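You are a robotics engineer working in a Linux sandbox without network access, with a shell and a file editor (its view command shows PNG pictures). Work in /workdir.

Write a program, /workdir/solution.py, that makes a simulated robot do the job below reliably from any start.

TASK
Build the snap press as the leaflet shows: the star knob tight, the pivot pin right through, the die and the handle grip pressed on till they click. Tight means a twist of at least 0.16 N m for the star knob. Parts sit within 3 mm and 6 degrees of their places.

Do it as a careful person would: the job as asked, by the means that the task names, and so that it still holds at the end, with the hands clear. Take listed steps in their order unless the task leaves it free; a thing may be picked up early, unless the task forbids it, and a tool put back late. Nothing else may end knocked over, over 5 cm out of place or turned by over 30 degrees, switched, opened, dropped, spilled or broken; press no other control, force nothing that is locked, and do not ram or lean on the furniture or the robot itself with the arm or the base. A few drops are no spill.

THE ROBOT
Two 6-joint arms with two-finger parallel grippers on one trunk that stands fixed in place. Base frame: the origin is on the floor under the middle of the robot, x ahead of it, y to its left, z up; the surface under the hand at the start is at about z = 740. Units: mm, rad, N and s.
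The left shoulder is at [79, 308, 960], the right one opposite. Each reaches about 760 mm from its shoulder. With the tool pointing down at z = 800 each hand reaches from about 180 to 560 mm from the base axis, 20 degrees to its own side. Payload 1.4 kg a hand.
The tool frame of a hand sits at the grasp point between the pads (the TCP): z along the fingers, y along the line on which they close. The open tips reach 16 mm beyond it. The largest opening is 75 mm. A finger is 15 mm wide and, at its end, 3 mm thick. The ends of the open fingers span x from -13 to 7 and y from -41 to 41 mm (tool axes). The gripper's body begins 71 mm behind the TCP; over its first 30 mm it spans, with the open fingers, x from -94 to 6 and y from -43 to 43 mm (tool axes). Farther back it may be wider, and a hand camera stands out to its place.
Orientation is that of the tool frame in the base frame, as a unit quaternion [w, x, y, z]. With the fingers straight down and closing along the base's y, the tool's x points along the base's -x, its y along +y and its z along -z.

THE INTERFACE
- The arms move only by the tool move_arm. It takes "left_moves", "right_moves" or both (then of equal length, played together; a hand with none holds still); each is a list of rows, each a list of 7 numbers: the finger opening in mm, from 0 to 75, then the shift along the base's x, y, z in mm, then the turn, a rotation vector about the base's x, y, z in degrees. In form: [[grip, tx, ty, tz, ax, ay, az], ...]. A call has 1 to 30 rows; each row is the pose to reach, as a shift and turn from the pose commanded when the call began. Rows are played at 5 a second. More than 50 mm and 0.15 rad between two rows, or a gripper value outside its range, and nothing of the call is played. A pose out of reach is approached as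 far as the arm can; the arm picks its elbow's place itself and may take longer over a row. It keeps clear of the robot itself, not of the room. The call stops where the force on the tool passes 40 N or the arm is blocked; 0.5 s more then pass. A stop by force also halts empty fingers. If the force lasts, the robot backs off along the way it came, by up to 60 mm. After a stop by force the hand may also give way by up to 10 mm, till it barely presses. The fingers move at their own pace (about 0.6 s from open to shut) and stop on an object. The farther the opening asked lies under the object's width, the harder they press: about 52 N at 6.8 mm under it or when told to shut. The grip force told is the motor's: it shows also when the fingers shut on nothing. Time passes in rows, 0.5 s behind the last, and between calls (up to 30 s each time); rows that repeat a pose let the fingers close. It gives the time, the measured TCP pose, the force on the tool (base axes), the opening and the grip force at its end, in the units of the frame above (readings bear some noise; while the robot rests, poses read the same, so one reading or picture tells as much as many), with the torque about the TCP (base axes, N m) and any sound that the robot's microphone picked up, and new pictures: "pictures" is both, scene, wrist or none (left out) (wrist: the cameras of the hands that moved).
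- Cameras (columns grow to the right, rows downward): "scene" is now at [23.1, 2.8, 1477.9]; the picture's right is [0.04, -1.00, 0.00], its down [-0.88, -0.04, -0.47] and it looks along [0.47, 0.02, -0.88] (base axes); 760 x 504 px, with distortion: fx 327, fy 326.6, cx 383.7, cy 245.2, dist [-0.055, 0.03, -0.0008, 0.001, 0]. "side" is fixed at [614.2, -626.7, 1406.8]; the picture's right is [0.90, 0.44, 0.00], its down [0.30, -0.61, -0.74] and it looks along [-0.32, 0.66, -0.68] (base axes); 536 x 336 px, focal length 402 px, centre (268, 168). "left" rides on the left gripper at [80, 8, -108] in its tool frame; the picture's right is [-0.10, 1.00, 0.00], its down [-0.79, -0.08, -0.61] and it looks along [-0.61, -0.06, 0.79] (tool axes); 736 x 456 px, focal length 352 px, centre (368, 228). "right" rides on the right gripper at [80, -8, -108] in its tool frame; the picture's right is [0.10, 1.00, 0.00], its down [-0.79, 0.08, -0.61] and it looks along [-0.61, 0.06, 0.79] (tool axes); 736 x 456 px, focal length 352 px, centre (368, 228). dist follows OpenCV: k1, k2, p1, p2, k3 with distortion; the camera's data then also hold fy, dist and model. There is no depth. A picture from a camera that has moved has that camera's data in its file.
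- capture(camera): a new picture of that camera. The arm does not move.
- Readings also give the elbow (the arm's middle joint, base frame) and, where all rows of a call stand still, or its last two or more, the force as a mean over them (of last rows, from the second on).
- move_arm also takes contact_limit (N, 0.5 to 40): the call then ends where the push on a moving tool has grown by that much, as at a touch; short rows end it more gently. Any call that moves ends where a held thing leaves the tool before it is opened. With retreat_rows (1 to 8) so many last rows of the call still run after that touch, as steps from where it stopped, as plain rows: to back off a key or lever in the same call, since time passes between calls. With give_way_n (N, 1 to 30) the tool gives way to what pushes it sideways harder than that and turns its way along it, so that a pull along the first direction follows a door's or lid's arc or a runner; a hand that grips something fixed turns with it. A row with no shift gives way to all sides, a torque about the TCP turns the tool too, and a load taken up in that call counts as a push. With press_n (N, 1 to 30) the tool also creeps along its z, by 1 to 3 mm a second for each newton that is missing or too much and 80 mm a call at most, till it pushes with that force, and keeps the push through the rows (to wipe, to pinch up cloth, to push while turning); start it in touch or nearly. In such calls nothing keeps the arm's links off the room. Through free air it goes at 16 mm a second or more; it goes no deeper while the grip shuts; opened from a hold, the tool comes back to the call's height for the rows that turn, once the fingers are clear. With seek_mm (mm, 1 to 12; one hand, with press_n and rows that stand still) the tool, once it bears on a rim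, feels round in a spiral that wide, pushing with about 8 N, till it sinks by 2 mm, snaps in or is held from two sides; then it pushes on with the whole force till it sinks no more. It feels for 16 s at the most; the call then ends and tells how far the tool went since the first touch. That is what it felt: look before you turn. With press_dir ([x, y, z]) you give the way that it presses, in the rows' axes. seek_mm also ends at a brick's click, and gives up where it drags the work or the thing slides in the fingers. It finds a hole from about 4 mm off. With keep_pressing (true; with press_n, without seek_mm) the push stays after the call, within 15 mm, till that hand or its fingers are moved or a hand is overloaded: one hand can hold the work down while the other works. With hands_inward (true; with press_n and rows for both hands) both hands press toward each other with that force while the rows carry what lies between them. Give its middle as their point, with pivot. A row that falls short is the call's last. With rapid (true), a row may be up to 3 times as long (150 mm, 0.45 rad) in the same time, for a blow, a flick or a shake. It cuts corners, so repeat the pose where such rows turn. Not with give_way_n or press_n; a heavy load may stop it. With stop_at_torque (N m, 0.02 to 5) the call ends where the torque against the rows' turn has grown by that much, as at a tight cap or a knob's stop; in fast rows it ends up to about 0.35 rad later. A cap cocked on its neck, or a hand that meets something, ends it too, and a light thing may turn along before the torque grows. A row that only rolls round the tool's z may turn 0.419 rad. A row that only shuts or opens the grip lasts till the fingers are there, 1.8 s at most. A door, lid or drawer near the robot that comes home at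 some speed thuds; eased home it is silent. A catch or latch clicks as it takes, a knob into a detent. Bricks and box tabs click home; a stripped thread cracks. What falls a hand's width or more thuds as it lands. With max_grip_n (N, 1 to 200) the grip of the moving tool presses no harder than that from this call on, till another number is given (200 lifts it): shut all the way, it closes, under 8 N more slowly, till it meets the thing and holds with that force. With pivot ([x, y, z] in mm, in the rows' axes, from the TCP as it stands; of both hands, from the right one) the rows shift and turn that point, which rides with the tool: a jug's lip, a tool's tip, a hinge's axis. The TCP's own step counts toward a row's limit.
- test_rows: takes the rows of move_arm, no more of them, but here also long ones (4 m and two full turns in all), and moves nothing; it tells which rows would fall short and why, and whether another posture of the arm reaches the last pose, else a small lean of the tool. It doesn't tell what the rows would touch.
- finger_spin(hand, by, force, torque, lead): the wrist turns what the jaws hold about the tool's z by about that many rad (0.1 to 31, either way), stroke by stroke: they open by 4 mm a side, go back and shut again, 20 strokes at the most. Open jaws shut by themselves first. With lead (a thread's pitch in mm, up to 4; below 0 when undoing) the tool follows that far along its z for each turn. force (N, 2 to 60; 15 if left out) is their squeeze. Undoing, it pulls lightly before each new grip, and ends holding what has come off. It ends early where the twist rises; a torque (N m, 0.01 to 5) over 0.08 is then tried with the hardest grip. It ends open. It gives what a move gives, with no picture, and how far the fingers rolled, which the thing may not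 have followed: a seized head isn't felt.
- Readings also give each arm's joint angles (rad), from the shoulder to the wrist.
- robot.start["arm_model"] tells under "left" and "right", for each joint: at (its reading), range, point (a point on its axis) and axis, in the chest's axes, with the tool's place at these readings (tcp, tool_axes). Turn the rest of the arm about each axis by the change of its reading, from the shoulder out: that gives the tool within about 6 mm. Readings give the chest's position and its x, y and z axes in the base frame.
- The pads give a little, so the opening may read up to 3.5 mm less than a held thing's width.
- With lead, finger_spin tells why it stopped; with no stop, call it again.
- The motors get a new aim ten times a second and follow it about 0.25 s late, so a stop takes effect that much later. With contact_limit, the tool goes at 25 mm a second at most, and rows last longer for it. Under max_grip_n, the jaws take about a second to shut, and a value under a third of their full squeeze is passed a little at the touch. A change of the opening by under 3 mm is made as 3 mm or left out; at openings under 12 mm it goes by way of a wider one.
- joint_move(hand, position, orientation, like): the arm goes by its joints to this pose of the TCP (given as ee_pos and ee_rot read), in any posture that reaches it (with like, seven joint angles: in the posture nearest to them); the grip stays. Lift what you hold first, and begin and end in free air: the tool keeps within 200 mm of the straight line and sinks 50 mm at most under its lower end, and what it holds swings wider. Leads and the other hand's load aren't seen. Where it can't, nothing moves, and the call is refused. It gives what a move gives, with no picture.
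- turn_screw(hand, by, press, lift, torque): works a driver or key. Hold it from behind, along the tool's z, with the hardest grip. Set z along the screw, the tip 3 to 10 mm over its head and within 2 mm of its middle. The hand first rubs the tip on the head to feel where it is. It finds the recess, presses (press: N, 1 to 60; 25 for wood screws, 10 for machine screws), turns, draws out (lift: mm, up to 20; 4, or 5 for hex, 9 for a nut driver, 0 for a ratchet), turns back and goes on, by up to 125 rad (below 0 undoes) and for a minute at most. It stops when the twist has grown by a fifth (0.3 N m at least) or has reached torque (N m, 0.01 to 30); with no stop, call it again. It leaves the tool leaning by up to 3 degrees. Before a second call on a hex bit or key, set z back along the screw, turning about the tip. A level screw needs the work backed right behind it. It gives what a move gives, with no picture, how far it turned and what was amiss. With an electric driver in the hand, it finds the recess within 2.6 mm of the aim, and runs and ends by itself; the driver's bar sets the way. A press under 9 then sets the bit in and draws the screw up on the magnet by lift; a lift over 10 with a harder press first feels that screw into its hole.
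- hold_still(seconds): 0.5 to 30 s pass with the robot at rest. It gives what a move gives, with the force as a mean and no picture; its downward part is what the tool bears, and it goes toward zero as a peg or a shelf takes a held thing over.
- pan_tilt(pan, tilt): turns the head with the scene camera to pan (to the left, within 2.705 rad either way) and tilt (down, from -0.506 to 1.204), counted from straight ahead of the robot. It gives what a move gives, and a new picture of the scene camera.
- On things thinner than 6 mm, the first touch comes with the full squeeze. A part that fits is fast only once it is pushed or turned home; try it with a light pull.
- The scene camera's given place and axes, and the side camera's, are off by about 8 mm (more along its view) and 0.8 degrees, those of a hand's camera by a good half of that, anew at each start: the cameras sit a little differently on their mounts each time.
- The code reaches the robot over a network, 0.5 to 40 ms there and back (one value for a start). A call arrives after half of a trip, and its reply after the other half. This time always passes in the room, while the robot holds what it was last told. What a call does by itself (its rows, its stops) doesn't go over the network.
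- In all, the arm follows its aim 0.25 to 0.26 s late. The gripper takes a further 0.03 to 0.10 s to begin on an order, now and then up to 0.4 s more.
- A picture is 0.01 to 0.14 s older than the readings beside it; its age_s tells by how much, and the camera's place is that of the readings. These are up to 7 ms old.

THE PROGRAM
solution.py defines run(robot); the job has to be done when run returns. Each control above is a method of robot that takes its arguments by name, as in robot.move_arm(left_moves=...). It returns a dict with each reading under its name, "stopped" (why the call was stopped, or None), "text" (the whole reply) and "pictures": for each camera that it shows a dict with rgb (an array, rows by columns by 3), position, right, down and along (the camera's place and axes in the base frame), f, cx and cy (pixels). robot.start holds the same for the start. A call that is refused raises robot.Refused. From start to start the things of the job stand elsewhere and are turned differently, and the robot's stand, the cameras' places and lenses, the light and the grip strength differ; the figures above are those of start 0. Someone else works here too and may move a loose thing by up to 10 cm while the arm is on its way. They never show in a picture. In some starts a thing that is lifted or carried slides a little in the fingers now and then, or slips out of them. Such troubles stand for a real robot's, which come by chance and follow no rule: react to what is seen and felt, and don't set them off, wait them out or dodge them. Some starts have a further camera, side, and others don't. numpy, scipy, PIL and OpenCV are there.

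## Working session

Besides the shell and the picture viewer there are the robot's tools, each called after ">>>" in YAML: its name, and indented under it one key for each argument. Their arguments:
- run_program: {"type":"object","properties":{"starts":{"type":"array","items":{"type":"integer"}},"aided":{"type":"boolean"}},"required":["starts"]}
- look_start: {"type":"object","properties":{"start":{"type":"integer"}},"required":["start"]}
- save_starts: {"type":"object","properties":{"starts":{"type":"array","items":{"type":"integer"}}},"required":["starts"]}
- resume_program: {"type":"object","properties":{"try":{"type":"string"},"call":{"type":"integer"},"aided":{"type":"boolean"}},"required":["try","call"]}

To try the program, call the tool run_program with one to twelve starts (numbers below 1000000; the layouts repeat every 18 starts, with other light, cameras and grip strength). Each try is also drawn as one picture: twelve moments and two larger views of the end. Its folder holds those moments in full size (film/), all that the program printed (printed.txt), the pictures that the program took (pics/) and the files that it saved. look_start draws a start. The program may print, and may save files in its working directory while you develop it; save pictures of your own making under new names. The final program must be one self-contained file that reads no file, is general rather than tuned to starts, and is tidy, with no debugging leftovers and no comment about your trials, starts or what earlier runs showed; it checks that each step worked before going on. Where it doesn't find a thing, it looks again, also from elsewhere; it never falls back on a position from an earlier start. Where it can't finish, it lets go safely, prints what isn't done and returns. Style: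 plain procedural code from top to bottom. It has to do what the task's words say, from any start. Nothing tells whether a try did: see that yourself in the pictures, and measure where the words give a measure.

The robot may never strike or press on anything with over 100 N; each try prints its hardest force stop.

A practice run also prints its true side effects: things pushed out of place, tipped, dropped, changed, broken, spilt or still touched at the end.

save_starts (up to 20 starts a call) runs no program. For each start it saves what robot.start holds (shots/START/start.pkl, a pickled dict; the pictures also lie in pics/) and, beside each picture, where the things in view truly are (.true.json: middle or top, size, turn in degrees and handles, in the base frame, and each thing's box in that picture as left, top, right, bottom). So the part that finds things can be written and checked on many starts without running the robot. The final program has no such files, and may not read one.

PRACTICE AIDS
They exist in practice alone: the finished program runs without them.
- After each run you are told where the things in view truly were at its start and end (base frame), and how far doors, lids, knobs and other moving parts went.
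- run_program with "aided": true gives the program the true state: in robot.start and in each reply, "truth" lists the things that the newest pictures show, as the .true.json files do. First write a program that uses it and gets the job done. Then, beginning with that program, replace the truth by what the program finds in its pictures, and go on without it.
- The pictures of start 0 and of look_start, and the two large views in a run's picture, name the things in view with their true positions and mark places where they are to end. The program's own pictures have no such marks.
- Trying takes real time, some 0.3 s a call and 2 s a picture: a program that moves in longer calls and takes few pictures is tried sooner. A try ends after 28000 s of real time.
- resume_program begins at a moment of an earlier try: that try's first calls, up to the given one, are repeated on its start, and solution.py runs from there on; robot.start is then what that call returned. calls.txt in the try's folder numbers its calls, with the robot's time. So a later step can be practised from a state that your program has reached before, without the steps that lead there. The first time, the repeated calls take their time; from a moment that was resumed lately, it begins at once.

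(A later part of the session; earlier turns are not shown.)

View /workdir/v/m0.png

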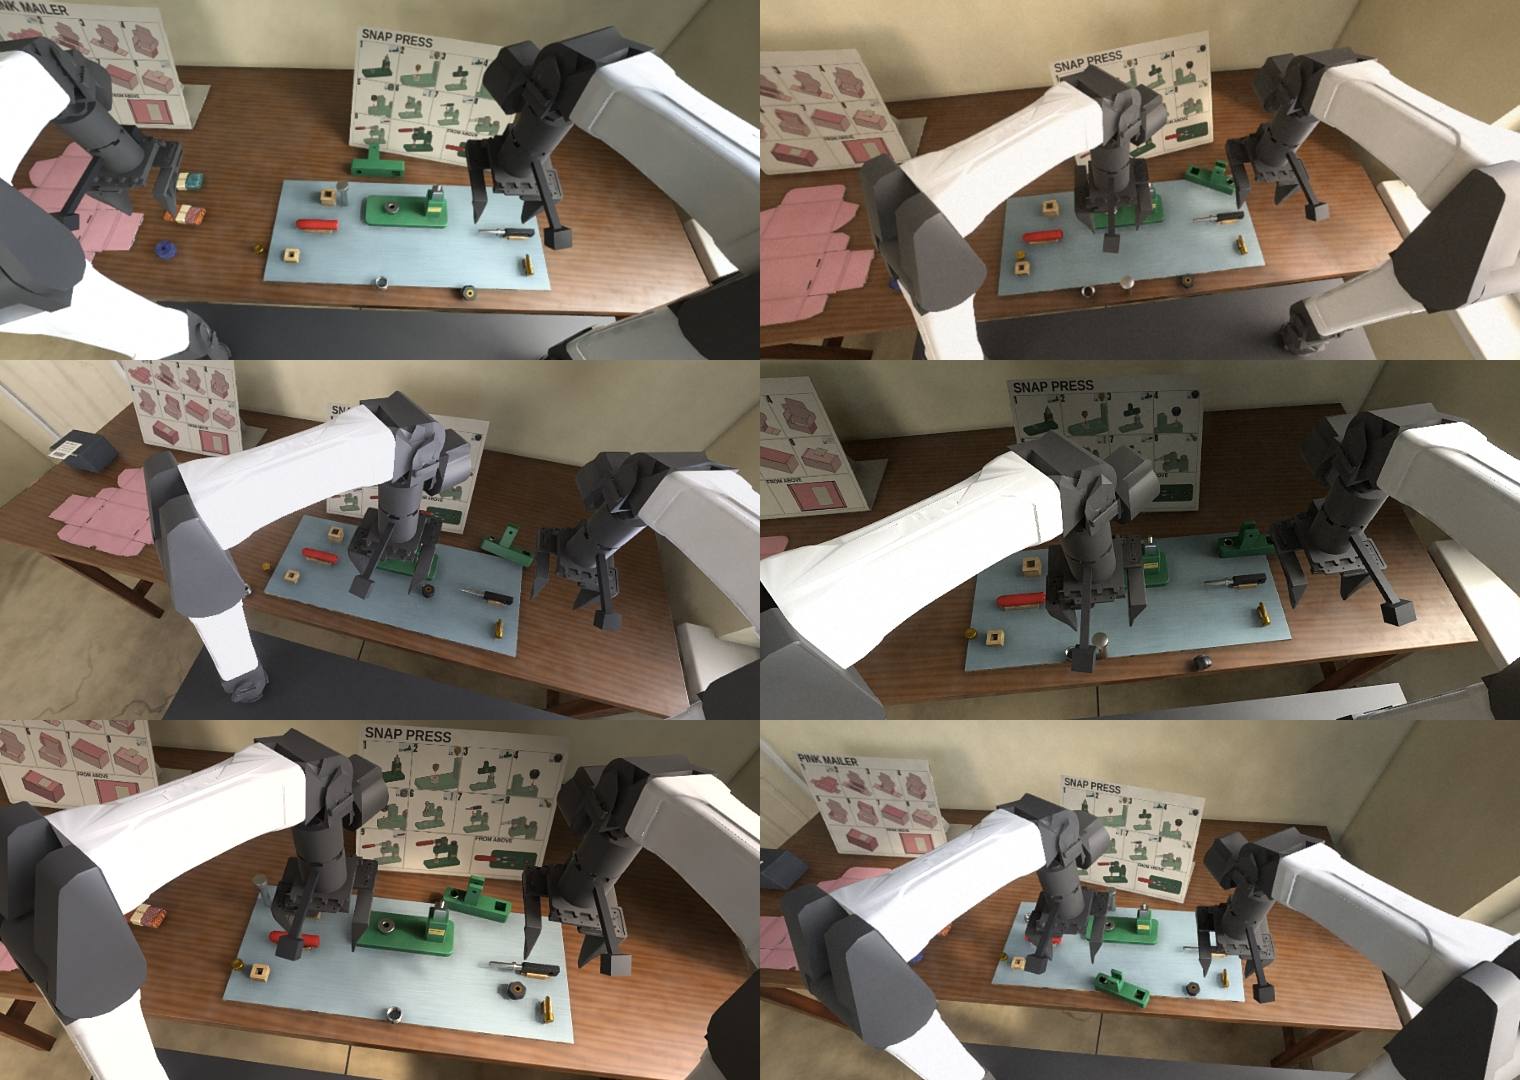

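View /workdir/runs/002_start1/pics/000_side.png

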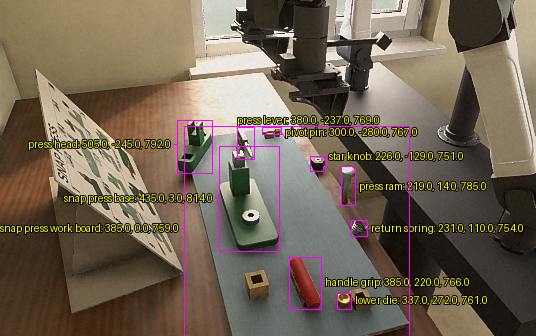

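```bash
cd /workdir; python3 -c "
import json
for s in (11,14):
  import glob
  for f in glob.glob(f'shots/{s}/pics/*.true.json'):
    for t in json.load(open(f))['things']:
      if 'leaflet' in t['name']: print(f,t)
import pickle
for s in range(18):
  d=pickle.load(open(f'shots/{s}/start.pkl','rb'))
  print(s,[(c,round(p['f'],1),p['rgb'].shape[:2],p['cx'],p['cy'],p.get('dist')) for c,p in d['pictures'].items()], d['pictures']['scene']['position'], d['pictures']['side']['position'])
"; ls runs runs/*
```

```text
shots/11/pics/000_side.true.json {'name': 'snap press leaflet', 'centre': [695.0, 90.0, 873.0], 'size': [420.0, 193.0, 265.0], 'yaw': -78.0, 'tilt': 0, 'foot_top_z': [740.0, 1005.0], 'box': [12, 44, 203, 232]}
shots/11/pics/000_scene.true.json {'name': 'snap press leaflet', 'centre': [695.0, 90.0, 873.0], 'size': [420.0, 193.0, 265.0], 'yaw': -78.0, 'tilt': 0, 'foot_top_z': [740.0, 1005.0], 'box': [169, -18, 415, 182]}
shots/11/pics/000_right.true.json {'name': 'snap press leaflet', 'centre': [695.0, 90.0, 873.0], 'size': [420.0, 193.0, 265.0], 'yaw': -78.0, 'tilt': 0, 'foot_top_z': [740.0, 1005.0], 'box': [439, 268, 736, 456]}
shots/11/pics/000_left.true.json {'name': 'snap press leaflet', 'centre': [695.0, 90.0, 873.0], 'size': [420.0, 193.0, 265.0], 'yaw': -78.0, 'tilt': 0, 'foot_top_z': [740.0, 1005.0], 'box': [287, 268, 645, 456]}
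shots/14/pics/000_side.true.json {'name': 'snap press leaflet', 'centre': [712.0, -44.0, 873.0], 'size': [420.0, 193.0, 265.0], 'yaw': -105.0, 'tilt': 0, 'foot_top_z': [740.0, 1005.0], 'box': [0, 57, 156, 260]}
shots/14/pics/000_scene.true.json {'name': 'snap press leaflet', 'centre': [712.0, -44.0, 873.0], 'size': [420.0, 193.0, 265.0], 'yaw': -105.0, 'tilt': 0, 'foot_top_z': [740.0, 1005.0], 'box': [420, -4, 651, 199]}
shots/14/pics/000_right.true.json {'name': 'snap press leaflet', 'centre': [712.0, -44.0, 873.0], 'size': [420.0, 193.0, 265.0], 'yaw': -105.0, 'tilt': 0, 'foot_top_z': [740.0, 1005.0], 'box': [313, 252, 612, 456]}
shots/14/pics/000_left.true.json {'name': 'snap press leaflet', 'centre': [712.0, -44.0, 873.0], 'size': [420.0, 193.0, 265.0], 'yaw': -105.0, 'tilt': 0, 'foot_top_z': [740.0, 1005.0], 'box': [132, 324, 460, 456]}
0 [('scene', 327.0, (504, 760), 383.7, 245.2, array([-0.055 ,  0.03  , -0.0008,  0.001 ,  0.    ])), ('right', 351.6, (456, 736), 368.0, 228.0, None), ('left', 351.6, (456, 736), 368.0, 228.0, None), ('side', 402.4, (336, 536), 268.0, 168.0, None)] [  23.1    2.8 1477.9] [ 614.2 -626.7 1406.8]
1 [('scene', 308.6, (504, 760), 383.7, 245.2, array([-0.055 ,  0.03  , -0.0008,  0.001 ,  0.    ])), ('right', 351.6, (456, 736), 368.0, 228.0, None), ('left', 351.6, (456, 736), 368.0, 228.0, None), ('side', 444.4, (336, 536), 268.0, 168.0, None)] [  21.4   -7.9 1476.9] [ 584.3  679.8 1365.3]
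2 [('scene', 308.6, (504, 760), 383.7, 245.2, array([-0.055 ,  0.03  , -0.0008,  0.001 ,  0.    ])), ('right', 351.6, (456, 736), 368.0, 228.0, None), ('left', 351.6, (456, 736), 368.0, 228.0, None), ('side', 355.2, (336, 536), 268.0, 168.0, None)] [  21.5   19.7 1479. ] [ -27.7  744.  1480.4]
3 [('scene', 374.5, (504, 760), 383.7, 245.2, array([-0.055 ,  0.03  , -0.0008,  0.001 ,  0.    ])), ('right', 351.6, (456, 736), 368.0, 228.0, None), ('left', 351.6, (456, 736), 368.0, 228.0, None), ('side', 360.2, (336, 536), 268.0, 168.0, None)] [  25.4   -7.6 1480.3] [ 307.1  668.4 1425.3]
4 [('scene', 415.6, (504, 760), 383.7, 245.2, array([-0.055 ,  0.03  , -0.0008,  0.001 ,  0.    ])), ('right', 351.6, (456, 736), 368.0, 228.0, None), ('left', 351.6, (456, 736), 368.0, 228.0, None), ('side', 461.6, (336, 536), 268.0, 168.0, None)] [  25.4   10.  1480.7] [ 779.1  667.3 1878.3]
5 [('scene', 312.7, (504, 760), 383.7, 245.2, array([-0.055 ,  0.03  , -0.0008,  0.001 ,  0.    ])), ('right', 351.6, (456, 736), 368.0, 228.0, None), ('left', 351.6, (456, 736), 368.0, 228.0, None), ('side', 362.4, (336, 536), 268.0, 168.0, None)] [  28.3    7.1 1483.2] [ 736.5  531.  1580.2]
6 [('scene', 399.8, (504, 760), 383.7, 245.2, array([-0.055 ,  0.03  , -0.0008,  0.001 ,  0.    ])), ('right', 351.6, (456, 736), 368.0, 228.0, None), ('left', 351.6, (456, 736), 368.0, 228.0, None), ('side', 386.5, (336, 536), 268.0, 168.0, None)] [  23.8   22.7 1482. ] [ 596.2  909.6 1431. ]
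7 [('scene', 309.5, (504, 760), 383.7, 245.2, array([-0.055 ,  0.03  , -0.0008,  0.001 ,  0.    ])), ('right', 351.6, (456, 736), 368.0, 228.0, None), ('left', 351.6, (456, 736), 368.0, 228.0, None), ('side', 442.0, (336, 536), 268.0, 168.0, None)] [  25.7    2.  1480.4] [ 113.9 -491.9 1655.2]
8 [('scene', 305.6, (504, 760), 383.7, 245.2, array([-0.055 ,  0.03  , -0.0008,  0.001 ,  0.    ])), ('right', 351.6, (456, 736), 368.0, 228.0, None), ('left', 351.6, (456, 736), 368.0, 228.0, None), ('side', 457.2, (336, 536), 268.0, 168.0, None)] [  27.    11.  1482.3] [ 612.6 -456.7 1607. ]
9 [('scene', 313.1, (504, 760), 383.7, 245.2, array([-0.055 ,  0.03  , -0.0008,  0.001 ,  0.    ])), ('right', 351.6, (456, 736), 368.0, 228.0, None), ('left', 351.6, (456, 736), 368.0, 228.0, None), ('side', 365.0, (336, 536), 268.0, 168.0, None)] [  28.5   -0.  1483.1] [ 511.1  665.9 1501.8]
10 [('scene', 374.7, (504, 760), 383.7, 245.2, array([-0.055 ,  0.03  , -0.0008,  0.001 ,  0.    ])), ('right', 351.6, (456, 736), 368.0, 228.0, None), ('left', 351.6, (456, 736), 368.0, 228.0, None), ('side', 417.3, (336, 536), 268.0, 168.0, None)] [  23.8   16.1 1480.2] [ 511.4 -417.3 1559.3]
11 [('scene', 413.8, (504, 760), 383.7, 245.2, array([-0.055 ,  0.03  , -0.0008,  0.001 ,  0.    ])), ('right', 351.6, (456, 736), 368.0, 228.0, None), ('left', 351.6, (456, 736), 368.0, 228.0, None), ('side', 414.8, (336, 536), 268.0, 168.0, None)] [  18.1   -6.6 1474. ] [-120.5  578.3 1414.5]
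12 [('scene', 406.8, (504, 760), 383.7, 245.2, array([-0.055 ,  0.03  , -0.0008,  0.001 ,  0.    ])), ('right', 351.6, (456, 736), 368.0, 228.0, None), ('left', 351.6, (456, 736), 368.0, 228.0, None), ('side', 409.2, (336, 536), 268.0, 168.0, None)] [  23.9    7.9 1479.1] [ 913.4  421.1 1497.4]
13 [('scene', 355.5, (504, 760), 383.7, 245.2, array([-0.055 ,  0.03  , -0.0008,  0.001 ,  0.    ])), ('right', 351.6, (456, 736), 368.0, 228.0, None), ('left', 351.6, (456, 736), 368.0, 228.0, None), ('side', 442.6, (336, 536), 268.0, 168.0, None)] [  23.6   -2.8 1478.4] [ 103.9  637.  1444.3]
14 [('scene', 324.0, (504, 760), 383.7, 245.2, array([-0.055 ,  0.03  , -0.0008,  0.001 ,  0.    ])), ('right', 351.6, (456, 736), 368.0, 228.0, None), ('left', 351.6, (456, 736), 368.0, 228.0, None), ('side', 437.4, (336, 536), 268.0, 168.0, None)] [   9.3   22.7 1470.4] [ 417.7  851.3 1396.8]
15 [('scene', 361.1, (504, 760), 383.7, 245.2, array([-0.055 ,  0.03  , -0.0008,  0.001 ,  0.    ])), ('right', 351.6, (456, 736), 368.0, 228.0, None), ('left', 351.6, (456, 736), 368.0, 228.0, None), ('side', 410.4, (336, 536), 268.0, 168.0, None)] [  27.2   14.6 1483.3] [  67.4  706.9 1399.9]
16 [('scene', 341.6, (504, 760), 383.7, 245.2, array([-0.055 ,  0.03  , -0.0008,  0.001 ,  0.    ])), ('right', 351.6, (456, 736), 368.0, 228.0, None), ('left', 351.6, (456, 736), 368.0, 228.0, None), ('side', 325.9, (336, 536), 268.0, 168.0, None)] [  30.    15.7 1486.5] [ 608.3 -365.4 1650.6]
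17 [('scene', 345.3, (504, 760), 383.7, 245.2, array([-0.055 ,  0.03  , -0.0008,  0.001 ,  0.    ])), ('right', 351.6, (456, 736), 368.0, 228.0, None), ('left', 351.6, (456, 736), 368.0, 228.0, None), ('side', 394.6, (336, 536), 268.0, 168.0, None)] [  23.4    9.7 1478.7] [ 119.9  681.1 1503.5]
runs:
002_start1

runs/002_start1:
pics
```

```bash
cd /workdir; cat > lib0.py <<'E'
import numpy as np, cv2, pickle, math
from scipy.spatial.transform import Rotation as Rot
def qR(q): return Rot.from_quat([q[1],q[2],q[3],q[0]]).as_matrix()
def Rq(R):
    q=Rot.from_matrix(R).as_quat(); return [q[3],q[0],q[1],q[2]]
def rv(v): return Rot.from_rotvec(np.asarray(v,float)).as_matrix()
def rx(d): return rv([math.radians(d),0,0])
def ry(d): return rv([0,math.radians(d),0])
def rz(d): return rv([0,0,math.radians(d)])
DOWN=np.diag([-1.,1,-1])
S={}
def init(robot):
    S['robot']=robot; S['last']=robot.start; S['log']=[]
    for h in('left','right'):
        S[h]=dict(p=np.array(robot.start[h+'_ee_pos'],float),R=qR(robot.start[h+'_ee_rot']),g=robot.start[h+'_grip_width'])
def meas(h):
    r=S['last']; return np.array(r[h+'_ee_pos'],float),qR(r[h+'_ee_rot'])
def go(h,p=None,R=None,g=None,step=40,astep=0.13,hold=0,**kw):
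    c=S[h]
    p=c['p'] if p is None else np.asarray(p,float); R=c['R'] if R is None else R; g=c['g'] if g is None else g
    while True:
        d=p-c['p']; w=Rot.from_matrix(R@c['R'].T).as_rotvec()
        n=max(1,int(math.ceil(max(np.linalg.norm(d)/step,np.linalg.norm(w)/astep))))
        m=min(n,30-hold)
        rows=[[g,*(d*i/n),*np.degrees(w*i/n)] for i in range(1,m+1)]
        if m==n: rows+= [rows[-1]]*hold
        r=S['robot'].move_arm(**{h+'_moves':[[float(x) for x in a] for a in rows]},**kw)
        S['last']=r
        c['p']=c['p']+d*m/n; c['R']=rv(w*m/n)@c['R']; c['g']=g
        pm,Rm=meas(h)
        print(h,'cmd',c['p'].round(1),'err',(pm-c['p']).round(1),np.degrees(Rot.from_matrix(Rm@c['R'].T).as_rotvec()).round(1),'F',r[h+'_contact_force'],r['stopped'])
        if r['stopped'] or m==n: return r
def cap(cam,name=None):
    r=S['robot'].capture(camera=cam); S['log'].append((name,cam,r)); return r
def dump():
    pickle.dump(S['log'],open('log.pkl','wb'))
E
cat > body.py <<'E'
def run(robot):
    init(robot)
    r=go('right',[280,-350,1030],DOWN)
    print(r['text'])
    r=cap('scene'); print(r.keys(), r['text'])
    n=np.array([math.cos(math.radians(12)),math.sin(math.radians(12)),0]); u=np.array([-n[1],n[0],0])
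    C=np.array([695,90,873.])
    R=rz(12)@ry(-50)@DOWN
    go('left',[330,60,1030],DOWN)
    for dz,back in ((110,190),(40,215),(-10,235)):
        for du in (-130,-45,45,130):
            go('left',C-n*(back-60)+u*du+[0,0,dz+30],R,hold=2)
            cap('left')
    dump()
E
cat lib0.py body.py > solution.py
```

```text
(no output)
```

>>> run_program:
  starts: [11]
  aided: true

```text
start 11: the program ran to its end; ended at 22 s after 27 calls; force stops 0; side effects: none; picture: runs/003_start11/film.png
truly, at the start (base frame, mm): press head middle [311.0, -405.0, 783.0], turned -151.0 degrees; return spring middle [234.0, 113.0, 755.0], turned -118.0 degrees; press ram middle [375.0, 315.0, 794.0], turned -110.0 degrees; press lever middle [380.0, -237.0, 769.0], turned 78.0 degrees; pivot pin middle [300.0, -280.0, 767.0], turned -90.0 degrees; lower die middle [286.0, 298.0, 761.0], turned 47.0 degrees; star knob middle [286.0, -163.0, 760.0], turned 50.0 degrees; handle grip middle [385.0, 220.0, 766.0], turned 177.0 degrees; snap press work board middle [385.0, 0.0, 759.0], turned -90.0 degrees; snap press base middle [435.0, 2.0, 814.0], turned -90.0 degrees; snap press leaflet middle [695.0, 90.0, 873.0], turned -78.0 degrees
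truly, at the end (base frame, mm): press head middle [311.0, -405.0, 783.0], turned -151.0 degrees; return spring middle [234.0, 113.0, 755.0], turned -118.0 degrees; press ram middle [375.0, 315.0, 794.0], turned -110.0 degrees; press lever middle [380.0, -237.0, 769.0], turned 78.0 degrees; pivot pin middle [300.0, -280.0, 767.0], turned -90.0 degrees; lower die middle [286.0, 298.0, 761.0], turned 47.0 degrees; star knob middle [286.0, -163.0, 760.0], turned 50.0 degrees; handle grip middle [385.0, 220.0, 766.0], turned 177.0 degrees; snap press work board middle [385.0, 0.0, 759.0], turned -90.0 degrees; snap press base middle [435.0, 2.0, 814.0], turned -90.0 degrees; folded orange pouch middle [410.0, 565.0, 749.0], turned -96.0 degrees; snap press leaflet middle [695.0, 90.0, 873.0], turned -78.0 degrees; coiled strap middle [311.0, 581.0, 749.0], turned 90.0 degrees; folded green pouch middle [510.0, 600.0, 749.0], turned -86.0 degrees
right cmd [ 280. -350. 1030.] err [ 0.2 -0.2 -0.8] [ 0.1 -0.1 -0.3] F [1.2, 0.6, 0.5] None
t: 1.2
left_ee_pos: [272.1, 28.7, 982.7]
left_ee_rot: [0.003, 0.001, 1.0, 0.0]
left_contact_force: [-0.5, -0.3, 0.0]
left_moment: [-0.02, 0.02, 0.0]
left_grip_width: 75.0
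left_grasp_force: 0.0
left_joint angles: [0.815, 0.391, 0.0, 1.344, 1.401, 1.574, 0.813]
left_elbow: [143.0, 212.1, 1204.1]
right_ee_pos: [280.2, -350.2, 1029.2]
right_ee_rot: [0.001, 0.003, 1.0, 0.001]
right_contact_force: [1.2, 0.6, 0.5]
right_moment: [0.02, -0.01, -0.05]
right_grip_width: 75.0
right_grasp_force: 0.0
right_joint angles: [-0.19, 0.0, 0.0, 1.63, 1.51, 1.569, -0.185]
right_elbow: [80.2, -303.9, 1223.9]
right joints allow a turn about the tool's z of: [2.269, -1.745]
chest position: [-0.1, -0.1, 959.9]
chest axes: [[1.0, 0.0, 0.0], [0.0, 1.0, 0.0], [0.0, 0.0, 1.0]]
head pan, tilt: [-0.101, 1.143]
dict_keys(['stopped', 'text', 'taken', 'truth', 'pictures']) taken
left cmd [ 330.   60. 1030.] err [-25.9 -14.3 -21.3] [-0.1 -0.5 -0.1] F [2.2, -1.7, 0.7] None
left cmd [ 594.9  -64.2 1013. ] err [-140.4   39.4  -13.8] [-4.  20.8 -6. ] F [-3.6, 4.3, -2.3] None
left cmd [ 577.2   19.  1013. ] err [-145.1   42.5  -12.6] [-2.5 21.8 -5.3] F [2.8, -2.4, 1.8] None
left cmd [ 558.5  107.  1013. ] err [-146.9   43.5  -15.8] [-2.3 22.4 -5.2] F [1.4, -0.8, 0.7] None
left cmd [ 540.8  190.1 1013. ] err [-147.2   45.4  -15.2] [-2.3 22.3 -5.3] F [0.9, -0.8, 1.1] None
left cmd [570.4 -69.4 943. ] err [-149.6   43.9  -11.3] [-2.7 22.1 -5.8] F [-1.8, 3.1, 0.5] None
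left cmd [552.7  13.8 943. ] err [-148.3   42.5  -15. ] [-2.2 22.3 -5.3] F [1.7, -1.3, 0.9] None
left cmd [534.  101.8 943. ] err [-147.3   43.6  -14.6] [-2.2 22.4 -5.3] F [1.0, -0.6, 0.6] None
left cmd [516.4 184.9 943. ] err [-149.4   45.1  -13.7] [-2.3 22.4 -5.3] F [1.2, -0.4, 0.6] None
left cmd [550.9 -73.5 893. ] err [-148.4   45.2  -10.2] [-2.7 22.2 -5.8] F [-0.3, 2.2, -0.5] None
left cmd [533.2   9.6 893. ] err [-146.9   44.7  -16.6] [-2.3 22.3 -5.3] F [0.9, -1.2, 0.0] None
left cmd [514.5  97.6 893. ] err [-146.9   44.2  -16. ] [-2.3 22.3 -5.3] F [1.6, -1.2, 0.4] None
left cmd [496.8 180.8 893. ] err [-147.4   43.3  -15.7] [-2.3 22.4 -5.4] F [1.0, -0.7, -0.9] None
```

```bash
cd /workdir; ls runs/003_start11 runs/003_start11/*/; cat runs/003_start11/calls.txt | head -20
```

```text
runs/003_start11:
calls.txt
film
film.png
log.pkl
pics
printed.txt
solution.py

runs/003_start11/film/:
00_0s.png
01_0s.png
02_1s.png
03_1s.png
04_7s.png
05_7s.png
06_12s.png
07_12s.png
08_18s.png
09_18s.png
10_22s.png
11_22s.png

runs/003_start11/pics/:
000_left.json
000_left.png
000_right.json
000_right.png
000_scene.json
000_scene.png
000_side.json
000_side.png
002_scene.json
002_scene.png
005_left.json
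005_left.png
007_left.json
007_left.png
010_left.json
010_left.png
012_left.json
012_left.png
014_left.json
014_left.png
017_left.json
017_left.png
019_left.json
019_left.png
021_left.json
021_left.png
024_left.json
024_left.png
026_left.json
026_left.png
028_left.json
028_left.png
030_left.json
030_left.png
1 1.2 s move_arm
2 1.2 s capture
3 2.2 s move_arm
4 3.7 s move_arm
5 3.7 s capture
6 5.2 s move_arm
7 5.2 s capture
8 6.8 s move_arm
9 6.8 s capture
10 8.3 s move_arm
11 8.3 s capture
12 10.6 s move_arm
13 10.6 s capture
14 12.1 s move_arm
15 12.1 s capture
16 13.7 s move_arm
17 13.7 s capture
18 15.2 s move_arm
19 15.2 s capture
20 17.5 s move_arm
```

View /workdir/runs/003_start11/film.png

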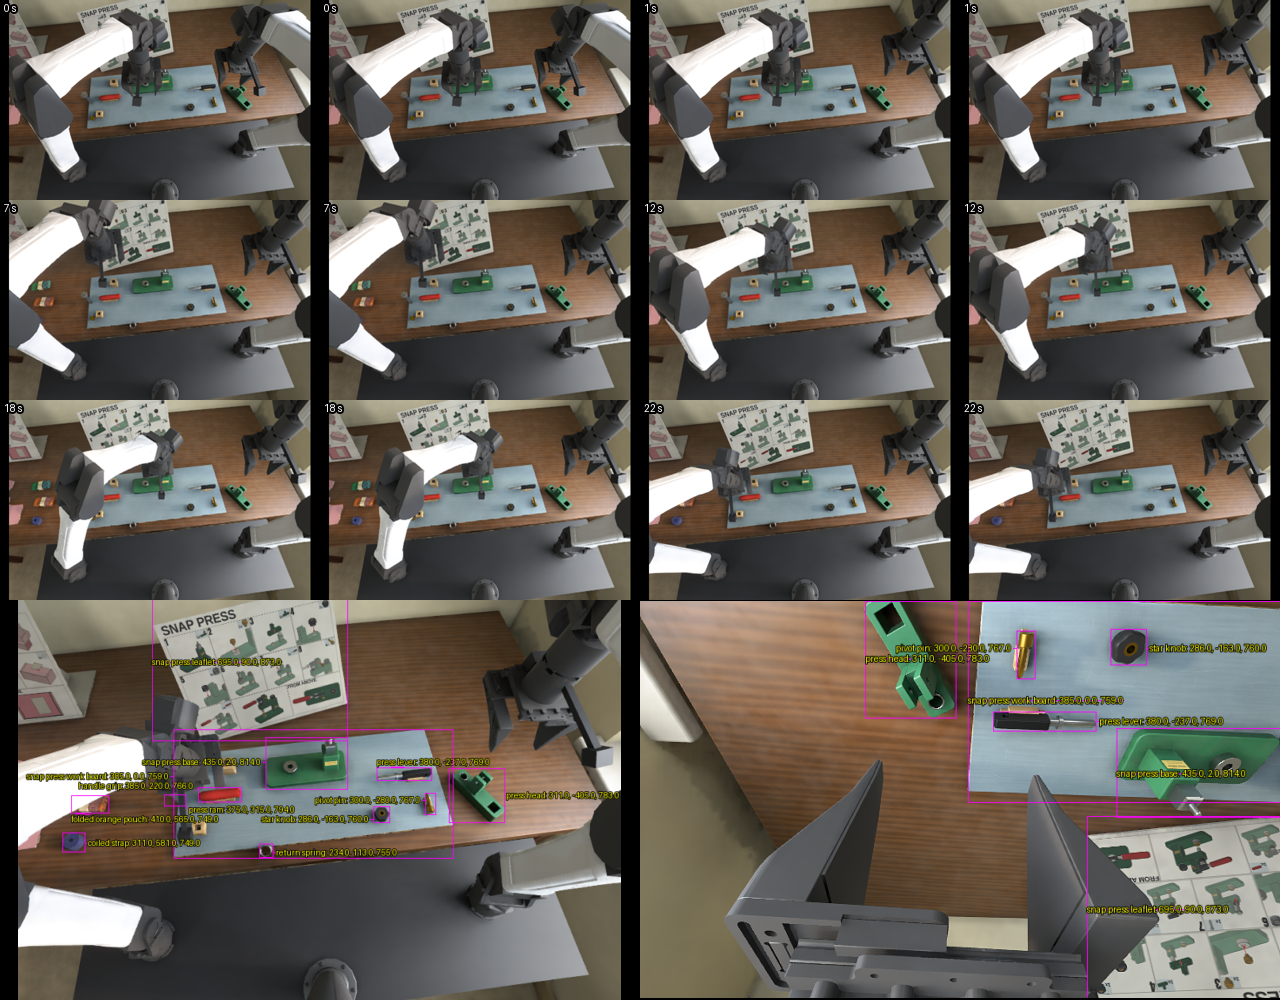

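```bash
cd /workdir; cat > kin.py <<'E'
import numpy as np, pickle
from scipy.spatial.transform import Rotation as Rot
def rv(v): return Rot.from_rotvec(np.asarray(v,float)).as_matrix()
def fk(m,q):
    R=np.eye(3);t=np.zeros(3);pts=[];axs=[]
    for i in range(7):
        a=np.array(m['axis'][i],float);p=np.array(m['point'][i],float)
        pts.append(R@p+t);axs.append(R@a)
        if np.linalg.norm(a)<.5: continue
        Q=rv(a/np.linalg.norm(a)*(q[i]-m['at'][i]))
        t=t+R@(p-Q@p);R=R@Q
    return R@np.array(m['tcp'])+t,R@np.array(m['tool_axes']).T,np.array(pts),np.array(axs)
if __name__=='__main__':
  np.set_printoptions(precision=2,suppress=True)
  for s in (0,1,11):
    d=pickle.load(open(f'shots/{s}/start.pkl','rb'))
    for h in('left','right'):
        m=d['arm_model'][h]
        p,R,pts,axs=fk(m,[0,0,0,np.pi/2,np.pi/2,np.pi/2,0])
        print(s,h,p,'\n',R,'\n',np.hstack([pts,axs]), m['range'])
E
python3 kin.py
```

```text
0 left [280.97 299.99  83.7 ] 
 [[-1.  0. -0.]
 [-0.  1. -0.]
 [ 0. -0. -1.]] 
 [[ 60.   300.   -40.9    0.     0.    -1.  ]
 [ 79.96 299.96  -0.    -0.     1.     0.  ]
 [ 79.96 299.96  -0.     0.     0.     0.  ]
 [ 80.02 299.96 264.03  -0.     1.     0.  ]
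 [325.01 300.02 323.94  -0.     1.     0.  ]
 [364.55 300.04 249.99   1.     0.    -0.  ]
 [325.04 300.02 214.63   0.     0.     1.  ]] [[-2.58309, 3.01942], [-1.53589, 2.05949], [0.0, 0.0], [0.03491, 3.05433], [-1.53589, 1.53589], [0.03491, 3.10669], [-2.05949, 2.05949]]
0 right [ 281.02 -300.02   83.72] 
 [[-1. -0. -0.]
 [-0.  1.  0.]
 [ 0.  0. -1.]] 
 [[  60.   -300.    -40.9     0.      0.      1.  ]
 [  79.96 -299.95    0.      0.      1.      0.  ]
 [  79.96 -299.95    0.      0.      0.      0.  ]
 [  79.95 -299.96  263.98    0.      1.     -0.  ]
 [ 325.01 -299.92  323.99    0.      1.     -0.  ]
 [ 364.47 -299.99  249.99   -1.      0.      0.  ]
 [ 325.03 -300.03  214.69   -0.      0.     -1.  ]] [[-2.58309, 3.01942], [-1.53589, 2.05949], [0.0, 0.0], [0.03491, 3.05433], [-1.53589, 1.53589], [0.03491, 3.10669], [-2.05949, 2.05949]]
1 left [281.01 300.06  83.67] 
 [[-1. -0. -0.]
 [-0.  1.  0.]
 [ 0.  0. -1.]] 
 [[ 60.   300.   -40.9    0.     0.    -1.  ]
 [ 80.05 299.98   0.    -0.     1.     0.  ]
 [ 80.05 299.98   0.     0.     0.     0.  ]
 [ 80.03 300.   264.01  -0.     1.    -0.  ]
 [324.97 299.96 323.93  -0.     1.    -0.  ]
 [364.55 299.99 249.92   1.     0.    -0.  ]
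 [325.02 299.97 214.63   0.    -0.     1.  ]] [[-2.58309, 3.01942], [-1.53589, 2.05949], [0.0, 0.0], [0.03491, 3.05433], [-1.53589, 1.53589], [0.03491, 3.10669], [-2.05949, 2.05949]]
1 right [ 281.01 -300.     83.69] 
 [[-1.  0. -0.]
 [ 0.  1.  0.]
 [ 0.  0. -1.]] 
 [[  60.   -300.    -40.9     0.      0.      1.  ]
 [  80.04 -299.97    0.      0.      1.      0.  ]
 [  80.04 -299.97    0.      0.      0.      0.  ]
 [  80.03 -299.97  264.      0.      1.     -0.  ]
 [ 324.98 -299.94  324.02    0.      1.     -0.  ]
 [ 364.5  -299.95  249.92   -1.      0.      0.  ]
 [ 325.02 -300.02  214.71   -0.      0.     -1.  ]] [[-2.58309, 3.01942], [-1.53589, 2.05949], [0.0, 0.0], [0.03491, 3.05433], [-1.53589, 1.53589], [0.03491, 3.10669], [-2.05949, 2.05949]]
11 left [280.97 300.02  83.66] 
 [[-1.  0. -0.]
 [ 0.  1.  0.]
 [ 0.  0. -1.]] 
 [[ 60.   300.   -40.9    0.     0.    -1.  ]
 [ 80.02 299.97   0.    -0.     1.     0.  ]
 [ 80.02 299.97   0.     0.     0.     0.  ]
 [ 79.94 299.96 263.99  -0.     1.     0.  ]
 [324.99 300.05 324.02  -0.     1.     0.  ]
 [364.49 300.05 249.94   1.     0.    -0.  ]
 [325.   300.02 214.71   0.    -0.     1.  ]] [[-2.58309, 3.01942], [-1.53589, 2.05949], [0.0, 0.0], [0.03491, 3.05433], [-1.53589, 1.53589], [0.03491, 3.10669], [-2.05949, 2.05949]]
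11 right [ 280.97 -300.01   83.68] 
 [[-1.  0. -0.]
 [ 0.  1.  0.]
 [ 0.  0. -1.]] 
 [[  60.   -300.    -40.9     0.      0.      1.  ]
 [  79.97 -299.94   -0.      0.      1.      0.  ]
 [  79.97 -299.94   -0.      0.      0.      0.  ]
 [  79.96 -299.97  263.99    0.      1.      0.  ]
 [ 324.98 -299.94  323.99    0.      1.      0.  ]
 [ 364.52 -299.99  249.98   -1.      0.     -0.  ]
 [ 325.03 -299.97  214.68   -0.      0.     -1.  ]] [[-2.58309, 3.01942], [-1.53589, 2.05949], [0.0, 0.0], [0.03491, 3.05433], [-1.53589, 1.53589], [0.03491, 3.10669], [-2.05949, 2.05949]]
```

View /workdir/runs/003_start11/pics/010_left.png

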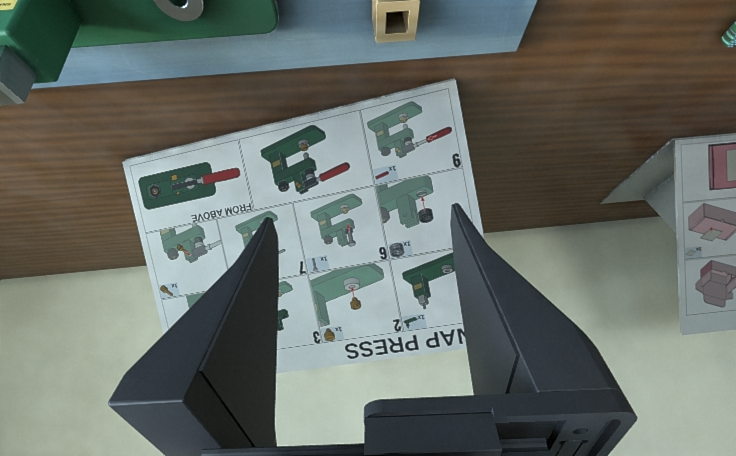

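```bash
cd /workdir; cat >> lib0.py <<'E'
LO=np.array([-2.583,-1.536,0.035,-1.536,0.035,-2.059]);HI=np.array([3.019,2.059,3.054,1.536,3.107,2.059])
def ik(h,p,R):
    s=1 if h=='left' else -1
    W=np.asarray(p,float)-R@[44,0,166.3]-[60,300*s,960]
    yaw=math.atan2(W[1],W[0])
    th,ph,ps=Rot.from_matrix(rv([0,0,-yaw])@R@DOWN).as_euler('YXZ')
    x=math.hypot(W[0],W[1])+74*math.sin(th)-20; z=W[2]+74*math.cos(th)
    d=math.hypot(x,z); l1,l2=264.,252.24
    if d>l1+l2-0.1: return None,(l1+l2-d)/200
    b=math.acos((d*d-l1*l1-l2*l2)/(2*l1*l2))
    q2=math.atan2(x,z)-math.atan2(l2*math.sin(b),l1+l2*math.cos(b))
    q4=b+math.atan2(60,245)
    q5=th-q2-q4+math.pi
    q=np.array([-s*yaw,q2,q4,q5,math.pi/2+s*ph,s*ps])
    return q,min((q-LO).min(),(HI-q).min(),(l1+l2-d)/200)
E
cat > body.py <<'E'
def goto(h,p,R,**kw):
    q,m=ik(h,p,R)
    if m<0: print('UNREACH',p,m); return
    r=go(h,p,R,**kw)
    if np.linalg.norm(meas(h)[0]-S[h]['p'])>15: print(r['text']); S[h]['p'],S[h]['R']=meas(h)
    print('   q',q.round(2),r[h+'_joint angles'])
    return r
def run(robot):
    init(robot)
    r=go('right',[280,-350,1000],DOWN)
    n=np.array([math.cos(math.radians(12)),math.sin(math.radians(12)),0]); u=np.array([-n[1],n[0],0])
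    C=np.array([695,90,873.])
    R=rz(12)@ry(-62)@DOWN
    goto('left',[450,60,980],R)
    for dz,back in ((95,45),(20,80),(-45,115)):
        for du in (-150,-50,50,150):
            goto('left',C-n*back+u*du+[0,0,dz+(25 if dz<0 and du<-100 else 0)],R,hold=2)
            cap('left')
        goto('left',C-n*200+u*150+[0,0,80],R)
        goto('left',C-n*200-u*150+[0,0,80],R)
    dump()
E
cat lib0.py body.py > solution.py; python3 -c "
from lib0 import *
import pickle
for s in (0,1,11):
    d=pickle.load(open(f'shots/{s}/start.pkl','rb'))
    for h in('left','right'):
        print(ik(h,d[h+'_ee_pos'],qR(d[h+'_ee_rot'])),d[h+'_joint angles'])
"
```

```text
(array([-0.38762033,  0.09977282,  1.71843977,  1.31475605,  1.58672157,
       -0.38368901]), np.float64(0.2212439535902584)) [-0.387, 0.099, 0.0, 1.717, 1.316, 1.587, -0.384]
(array([0.42057624, 0.08097393, 1.57396621, 1.49130879, 1.56651627,
       0.42256627]), np.float64(0.044691205323227345)) [0.421, 0.082, 0.0, 1.573, 1.492, 1.567, 0.422]
(array([0.84397046, 0.44839837, 1.25914445, 1.42574139, 1.57410825,
       0.8419567 ]), np.float64(0.11025861103867007)) [0.845, 0.45, 0.0, 1.258, 1.426, 1.574, 0.843]
(array([0.15401566, 0.06274153, 1.75471124, 1.33752388, 1.57885005,
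       0.15206956]), np.float64(0.19847612233113332)) [0.154, 0.061, 0.0, 1.756, 1.337, 1.58, 0.154]
(array([0.81632094, 0.39114334, 1.34363509, 1.4027004 , 1.57516397,
       0.81431196]), np.float64(0.1332995977427871)) [0.815, 0.391, 0.0, 1.344, 1.403, 1.574, 0.813]
(array([ 0.08131894, -0.02601797,  1.84590357,  1.33701363,  1.56153901,
        0.07924809]), np.float64(0.1989863738704123)) [0.082, -0.026, 0.0, 1.847, 1.337, 1.564, 0.08]
```

>>> run_program:
  starts: [11]
  aided: true

```text
start 11: the program ran to its end; ended at 30 s after 29 calls; force stops 0; side effects: none; picture: runs/004_start11/film.png
truly, at the start (base frame, mm): press head middle [311.0, -405.0, 783.0], turned -151.0 degrees; return spring middle [234.0, 113.0, 755.0], turned -118.0 degrees; press ram middle [375.0, 315.0, 794.0], turned -110.0 degrees; press lever middle [380.0, -237.0, 769.0], turned 78.0 degrees; pivot pin middle [300.0, -280.0, 767.0], turned -90.0 degrees; lower die middle [286.0, 298.0, 761.0], turned 47.0 degrees; star knob middle [286.0, -163.0, 760.0], turned 50.0 degrees; handle grip middle [385.0, 220.0, 766.0], turned 177.0 degrees; snap press work board middle [385.0, 0.0, 759.0], turned -90.0 degrees; snap press base middle [435.0, 2.0, 814.0], turned -90.0 degrees; snap press leaflet middle [695.0, 90.0, 873.0], turned -78.0 degrees
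truly, at the end (base frame, mm): press head middle [311.0, -405.0, 783.0], turned -151.0 degrees; return spring middle [234.0, 113.0, 755.0], turned -118.0 degrees; press ram middle [375.0, 315.0, 794.0], turned -110.0 degrees; press lever middle [380.0, -237.0, 769.0], turned 78.0 degrees; pivot pin middle [300.0, -280.0, 767.0], turned -90.0 degrees; lower die middle [286.0, 298.0, 761.0], turned 47.0 degrees; star knob middle [286.0, -163.0, 760.0], turned 50.0 degrees; handle grip middle [385.0, 220.0, 766.0], turned 177.0 degrees; snap press base middle [435.0, 3.0, 814.0], turned -90.0 degrees; snap press leaflet middle [695.0, 90.0, 873.0], turned -78.0 degrees; snap press work board middle [385.0, 0.0, 759.0], turned -90.0 degrees
-0.297, 1.983, 0.237]
left cmd [468.2 195.1 953. ] err [1.3 1.5 1.1] [-0.2  0.1 -0.1] F [2.0, -0.8, -0.1] None
   q [ 0.43  0.02  2.25 -0.12  2.13  0.34] [0.424, 0.024, 0.0, 2.248, -0.117, 2.117, 0.333]
left cmd [530.6 -98.3 953. ] err [ 0.5 -0.4 -1.2] [-0.   0.5 -0.2] F [-4.9, 7.6, -1.5] None
   q [0.89 1.06 0.6  0.77 2.47 0.74] [0.883, 1.073, 0.0, 0.578, 0.784, 2.464, 0.738]
UNREACH [613.69977954 -80.63198455 853.        ] -0.02722521528147752
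left cmd [592.9  17.2 828. ] err [-34.2 -87.   61.9] [ -9.4   1.1 -12.4] F [0.7, -0.6, 0.5] stopped in row 7 (left hand): the arm was blocked (hand on something outside); the commanded pose is now the measured one
t: 22.9
left_ee_pos: [558.7, -69.8, 889.9]
left_ee_rot: [0.498, -0.038, 0.864, -0.071]
left_contact_force: [0.7, -0.6, 0.5]
left_mean force: [-15.07, -5.46, 21.26]
left_moment: [-0.05, 0.05, -0.03]
left_grip_width: 75.0
left_grasp_force: 0.0
left_joint angles: [0.749, 0.836, 0.0, 1.312, 0.042, 2.124, 0.545]
left_elbow: [217.8, 152.9, 1136.9]
right_ee_pos: [281.0, -350.9, 999.0]
right_ee_rot: [0.003, 0.003, 1.0, 0.0]
right_contact_force: [0.2, -0.4, 0.6]
right_mean force: [-0.88, 0.4, -0.63]
right_moment: [0.0, 0.01, -0.01]
right_grip_width: 75.0
right_grasp_force: 0.1
right_joint angles: [-0.19, -0.014, 0.0, 1.763, 1.386, 1.571, -0.185]
right_elbow: [76.2, -302.9, 1223.9]
left joints allow a turn about the tool's z of: [2.618, -1.396]
chest position: [0.0, -0.1, 959.9]
chest axes: [[1.0, 0.0001, 0.0], [-0.0001, 1.0, 0.0], [0.0, 0.0, 1.0]]
head pan, tilt: [-0.101, 1.143]
stops so far: 1
stopped in row 7 (left hand): the arm was blocked (hand on something outside); the commanded pose is now the measured one
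   q [ 0.65  0.95  1.37 -0.06  2.3   0.5 ] [0.749, 0.836, 0.0, 1.312, 0.042, 2.124, 0.545]
left cmd [572.1 115.  828. ] err [ 5.2  2.6 -4.9] [ 1.1 -1.   1.2] F [0.5, -1.2, -0.6] None
   q [ 0.5   0.73  1.82 -0.37  2.18  0.38] [0.499, 0.759, 0.0, 1.805, -0.396, 2.215, 0.372]
left cmd [551.3 212.8 828. ] err [ 4.7  4.8 -4. ] [ 1.3 -1.   1.7] F [1.4, -0.3, -0.7] None
   q [ 0.3   0.58  2.13 -0.59  2.02  0.26] [0.3, 0.613, 0.0, 2.117, -0.627, 2.056, 0.248]
left cmd [468.2 195.1 953. ] err [ 6.4  6.8 -1.8] [ 1.  -1.6  1.3] F [1.0, 0.1, 0.1] None
   q [ 0.43  0.02  2.25 -0.12  2.13  0.34] [0.421, 0.045, 0.0, 2.264, -0.18, 2.152, 0.316]
left cmd [530.6 -98.3 953. ] err [ 5.2  6.4 -1.8] [ 1.3 -1.1  1.3] F [-4.0, 7.4, -2.5] None
   q [0.89 1.06 0.6  0.77 2.47 0.74] [0.878, 1.066, 0.0, 0.611, 0.747, 2.505, 0.728]
```

```bash
cd /workdir; cat runs/004_start11/printed.txt | head -30; python3 -c "
import cv2,glob,numpy as np
fs=sorted(glob.glob('runs/004_start11/pics/*_left.png'))[1:]
print(fs)
ims=[cv2.imread(f)[::-1,::-1] for f in fs]
for k in range(3):
    cv2.imwrite(f'v/l{k}.png',np.vstack([np.hstack(ims[k*4+r*2:k*4+r*2+2]) for r in range(2)]))
"
```

```text
right cmd [ 280. -350. 1000.] err [ 0.4 -0.6 -1.1] [ 0.  -0.2 -0.3] F [-2.8, 1.2, -2.6] None
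left cmd [450.  60. 980.] err [ 1.2 -1.1  0.6] [-0.5  0.1  0. ] F [1.1, -1.5, 0.8] None
   q [0.78 0.23 1.85 0.26 2.4  0.63] [0.782, 0.234, 0.0, 1.848, 0.258, 2.395, 0.628]
UNREACH [682.17011159 -66.0781662  968.        ] -0.33684507187900636
left cmd [661.4  31.7 968. ] err [-0.5  1.2 -1. ] [-0.1  0.1  0.1] F [-5.1, 4.1, -1.7] None
   q [0.55 1.09 0.54 0.58 2.23 0.42] [0.552, 1.082, 0.0, 0.552, 0.578, 2.225, 0.426]
left cmd [640.6 129.6 968. ] err [ 3.4 -1.5  1.4] [-0.3 -0.1  0.3] F [2.3, -1.1, 0.4] None
   q [0.41 0.68 1.29 0.18 2.11 0.32] [0.407, 0.698, 0.0, 1.255, 0.194, 2.11, 0.328]
left cmd [619.8 227.4 968. ] err [ 1.4 -0.9 -2.3] [0.  0.5 0.4] F [1.6, -0.4, -0.2] None
   q [0.22 0.48 1.62 0.   1.95 0.21] [0.225, 0.492, 0.0, 1.604, 0.016, 1.955, 0.22]
left cmd [468.2 195.1 953. ] err [ 0.9  1.  -2.3] [ 0.1  0.6 -0.1] F [3.4, -1.3, 0.0] None
   q [ 0.43  0.02  2.25 -0.12  2.13  0.34] [0.426, 0.031, 0.0, 2.246, -0.112, 2.119, 0.335]
left cmd [530.6 -98.3 953. ] err [ 0.5 -0.8  1.7] [-0.2  0.3 -0.1] F [-4.0, 6.2, -1.2] None
   q [0.89 1.06 0.6  0.77 2.47 0.74] [0.883, 1.079, 0.0, 0.559, 0.796, 2.466, 0.742]
UNREACH [647.93494556 -73.35507538 893.        ] -0.14936271208207758
left cmd [627.1  24.5 893. ] err [0.1 0.3 2. ] [-0.2  0.1  0.3] F [2.5, -1.7, 0.6] None
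   q [0.6  0.94 1.11 0.17 2.26 0.46] [0.597, 0.941, 0.0, 1.103, 0.187, 2.265, 0.464]
left cmd [606.4 122.3 893. ] err [ 0.4 -0.1 -2.4] [0.  0.5 0.4] F [2.9, -2.1, 0.5] None
   q [ 0.45  0.67  1.62 -0.12  2.14  0.35] [0.45, 0.679, 0.0, 1.604, -0.11, 2.145, 0.354]
left cmd [585.6 220.1 893. ] err [-1.   0.8 -0.5] [-0.1  0.5  0.3] F [1.3, -0.5, -0.6] None
   q [ 0.26  0.5   1.93 -0.31  1.98  0.23] [0.257, 0.494, 0.0, 1.922, -0.297, 1.983, 0.237]
left cmd [468.2 195.1 953. ] err [1.3 1.5 1.1] [-0.2  0.1 -0.1] F [2.0, -0.8, -0.1] None
   q [ 0.43  0.02  2.25 -0.12  2.13  0.34] [0.424, 0.024, 0.0, 2.248, -0.117, 2.117, 0.333]
left cmd [530.6 -98.3 953. ] err [ 0.5 -0.4 -1.2] [-0.   0.5 -0.2] F [-4.9, 7.6, -1.5] None
   q [0.89 1.06 0.6  0.77 2.47 0.74] [0.883, 1.073, 0.0, 0.578, 0.784, 2.464, 0.738]
UNREACH [613.69977954 -80.63198455 853.        ] -0.02722521528147752
left cmd [592.9  17.2 828. ] err [-34.2 -87.   61.9] [ -9.4   1.1 -12.4] F [0.7, -0.6, 0.5] stopped in row 7 (left hand): the arm was blocked (hand on something outside); the commanded pose is now the measured one
t: 22.9
left_ee_pos: [558.7, -69.8, 889.9]
left_ee_rot: [0.498, -0.038, 0.864, -0.071]
['runs/004_start11/pics/003_left.png', 'runs/004_start11/pics/006_left.png', 'runs/004_start11/pics/008_left.png', 'runs/004_start11/pics/010_left.png', 'runs/004_start11/pics/014_left.png', 'runs/004_start11/pics/016_left.png', 'runs/004_start11/pics/018_left.png', 'runs/004_start11/pics/021_left.png', 'runs/004_start11/pics/024_left.png', 'runs/004_start11/pics/027_left.png', 'runs/004_start11/pics/029_left.png', 'runs/004_start11/pics/031_left.png']
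```

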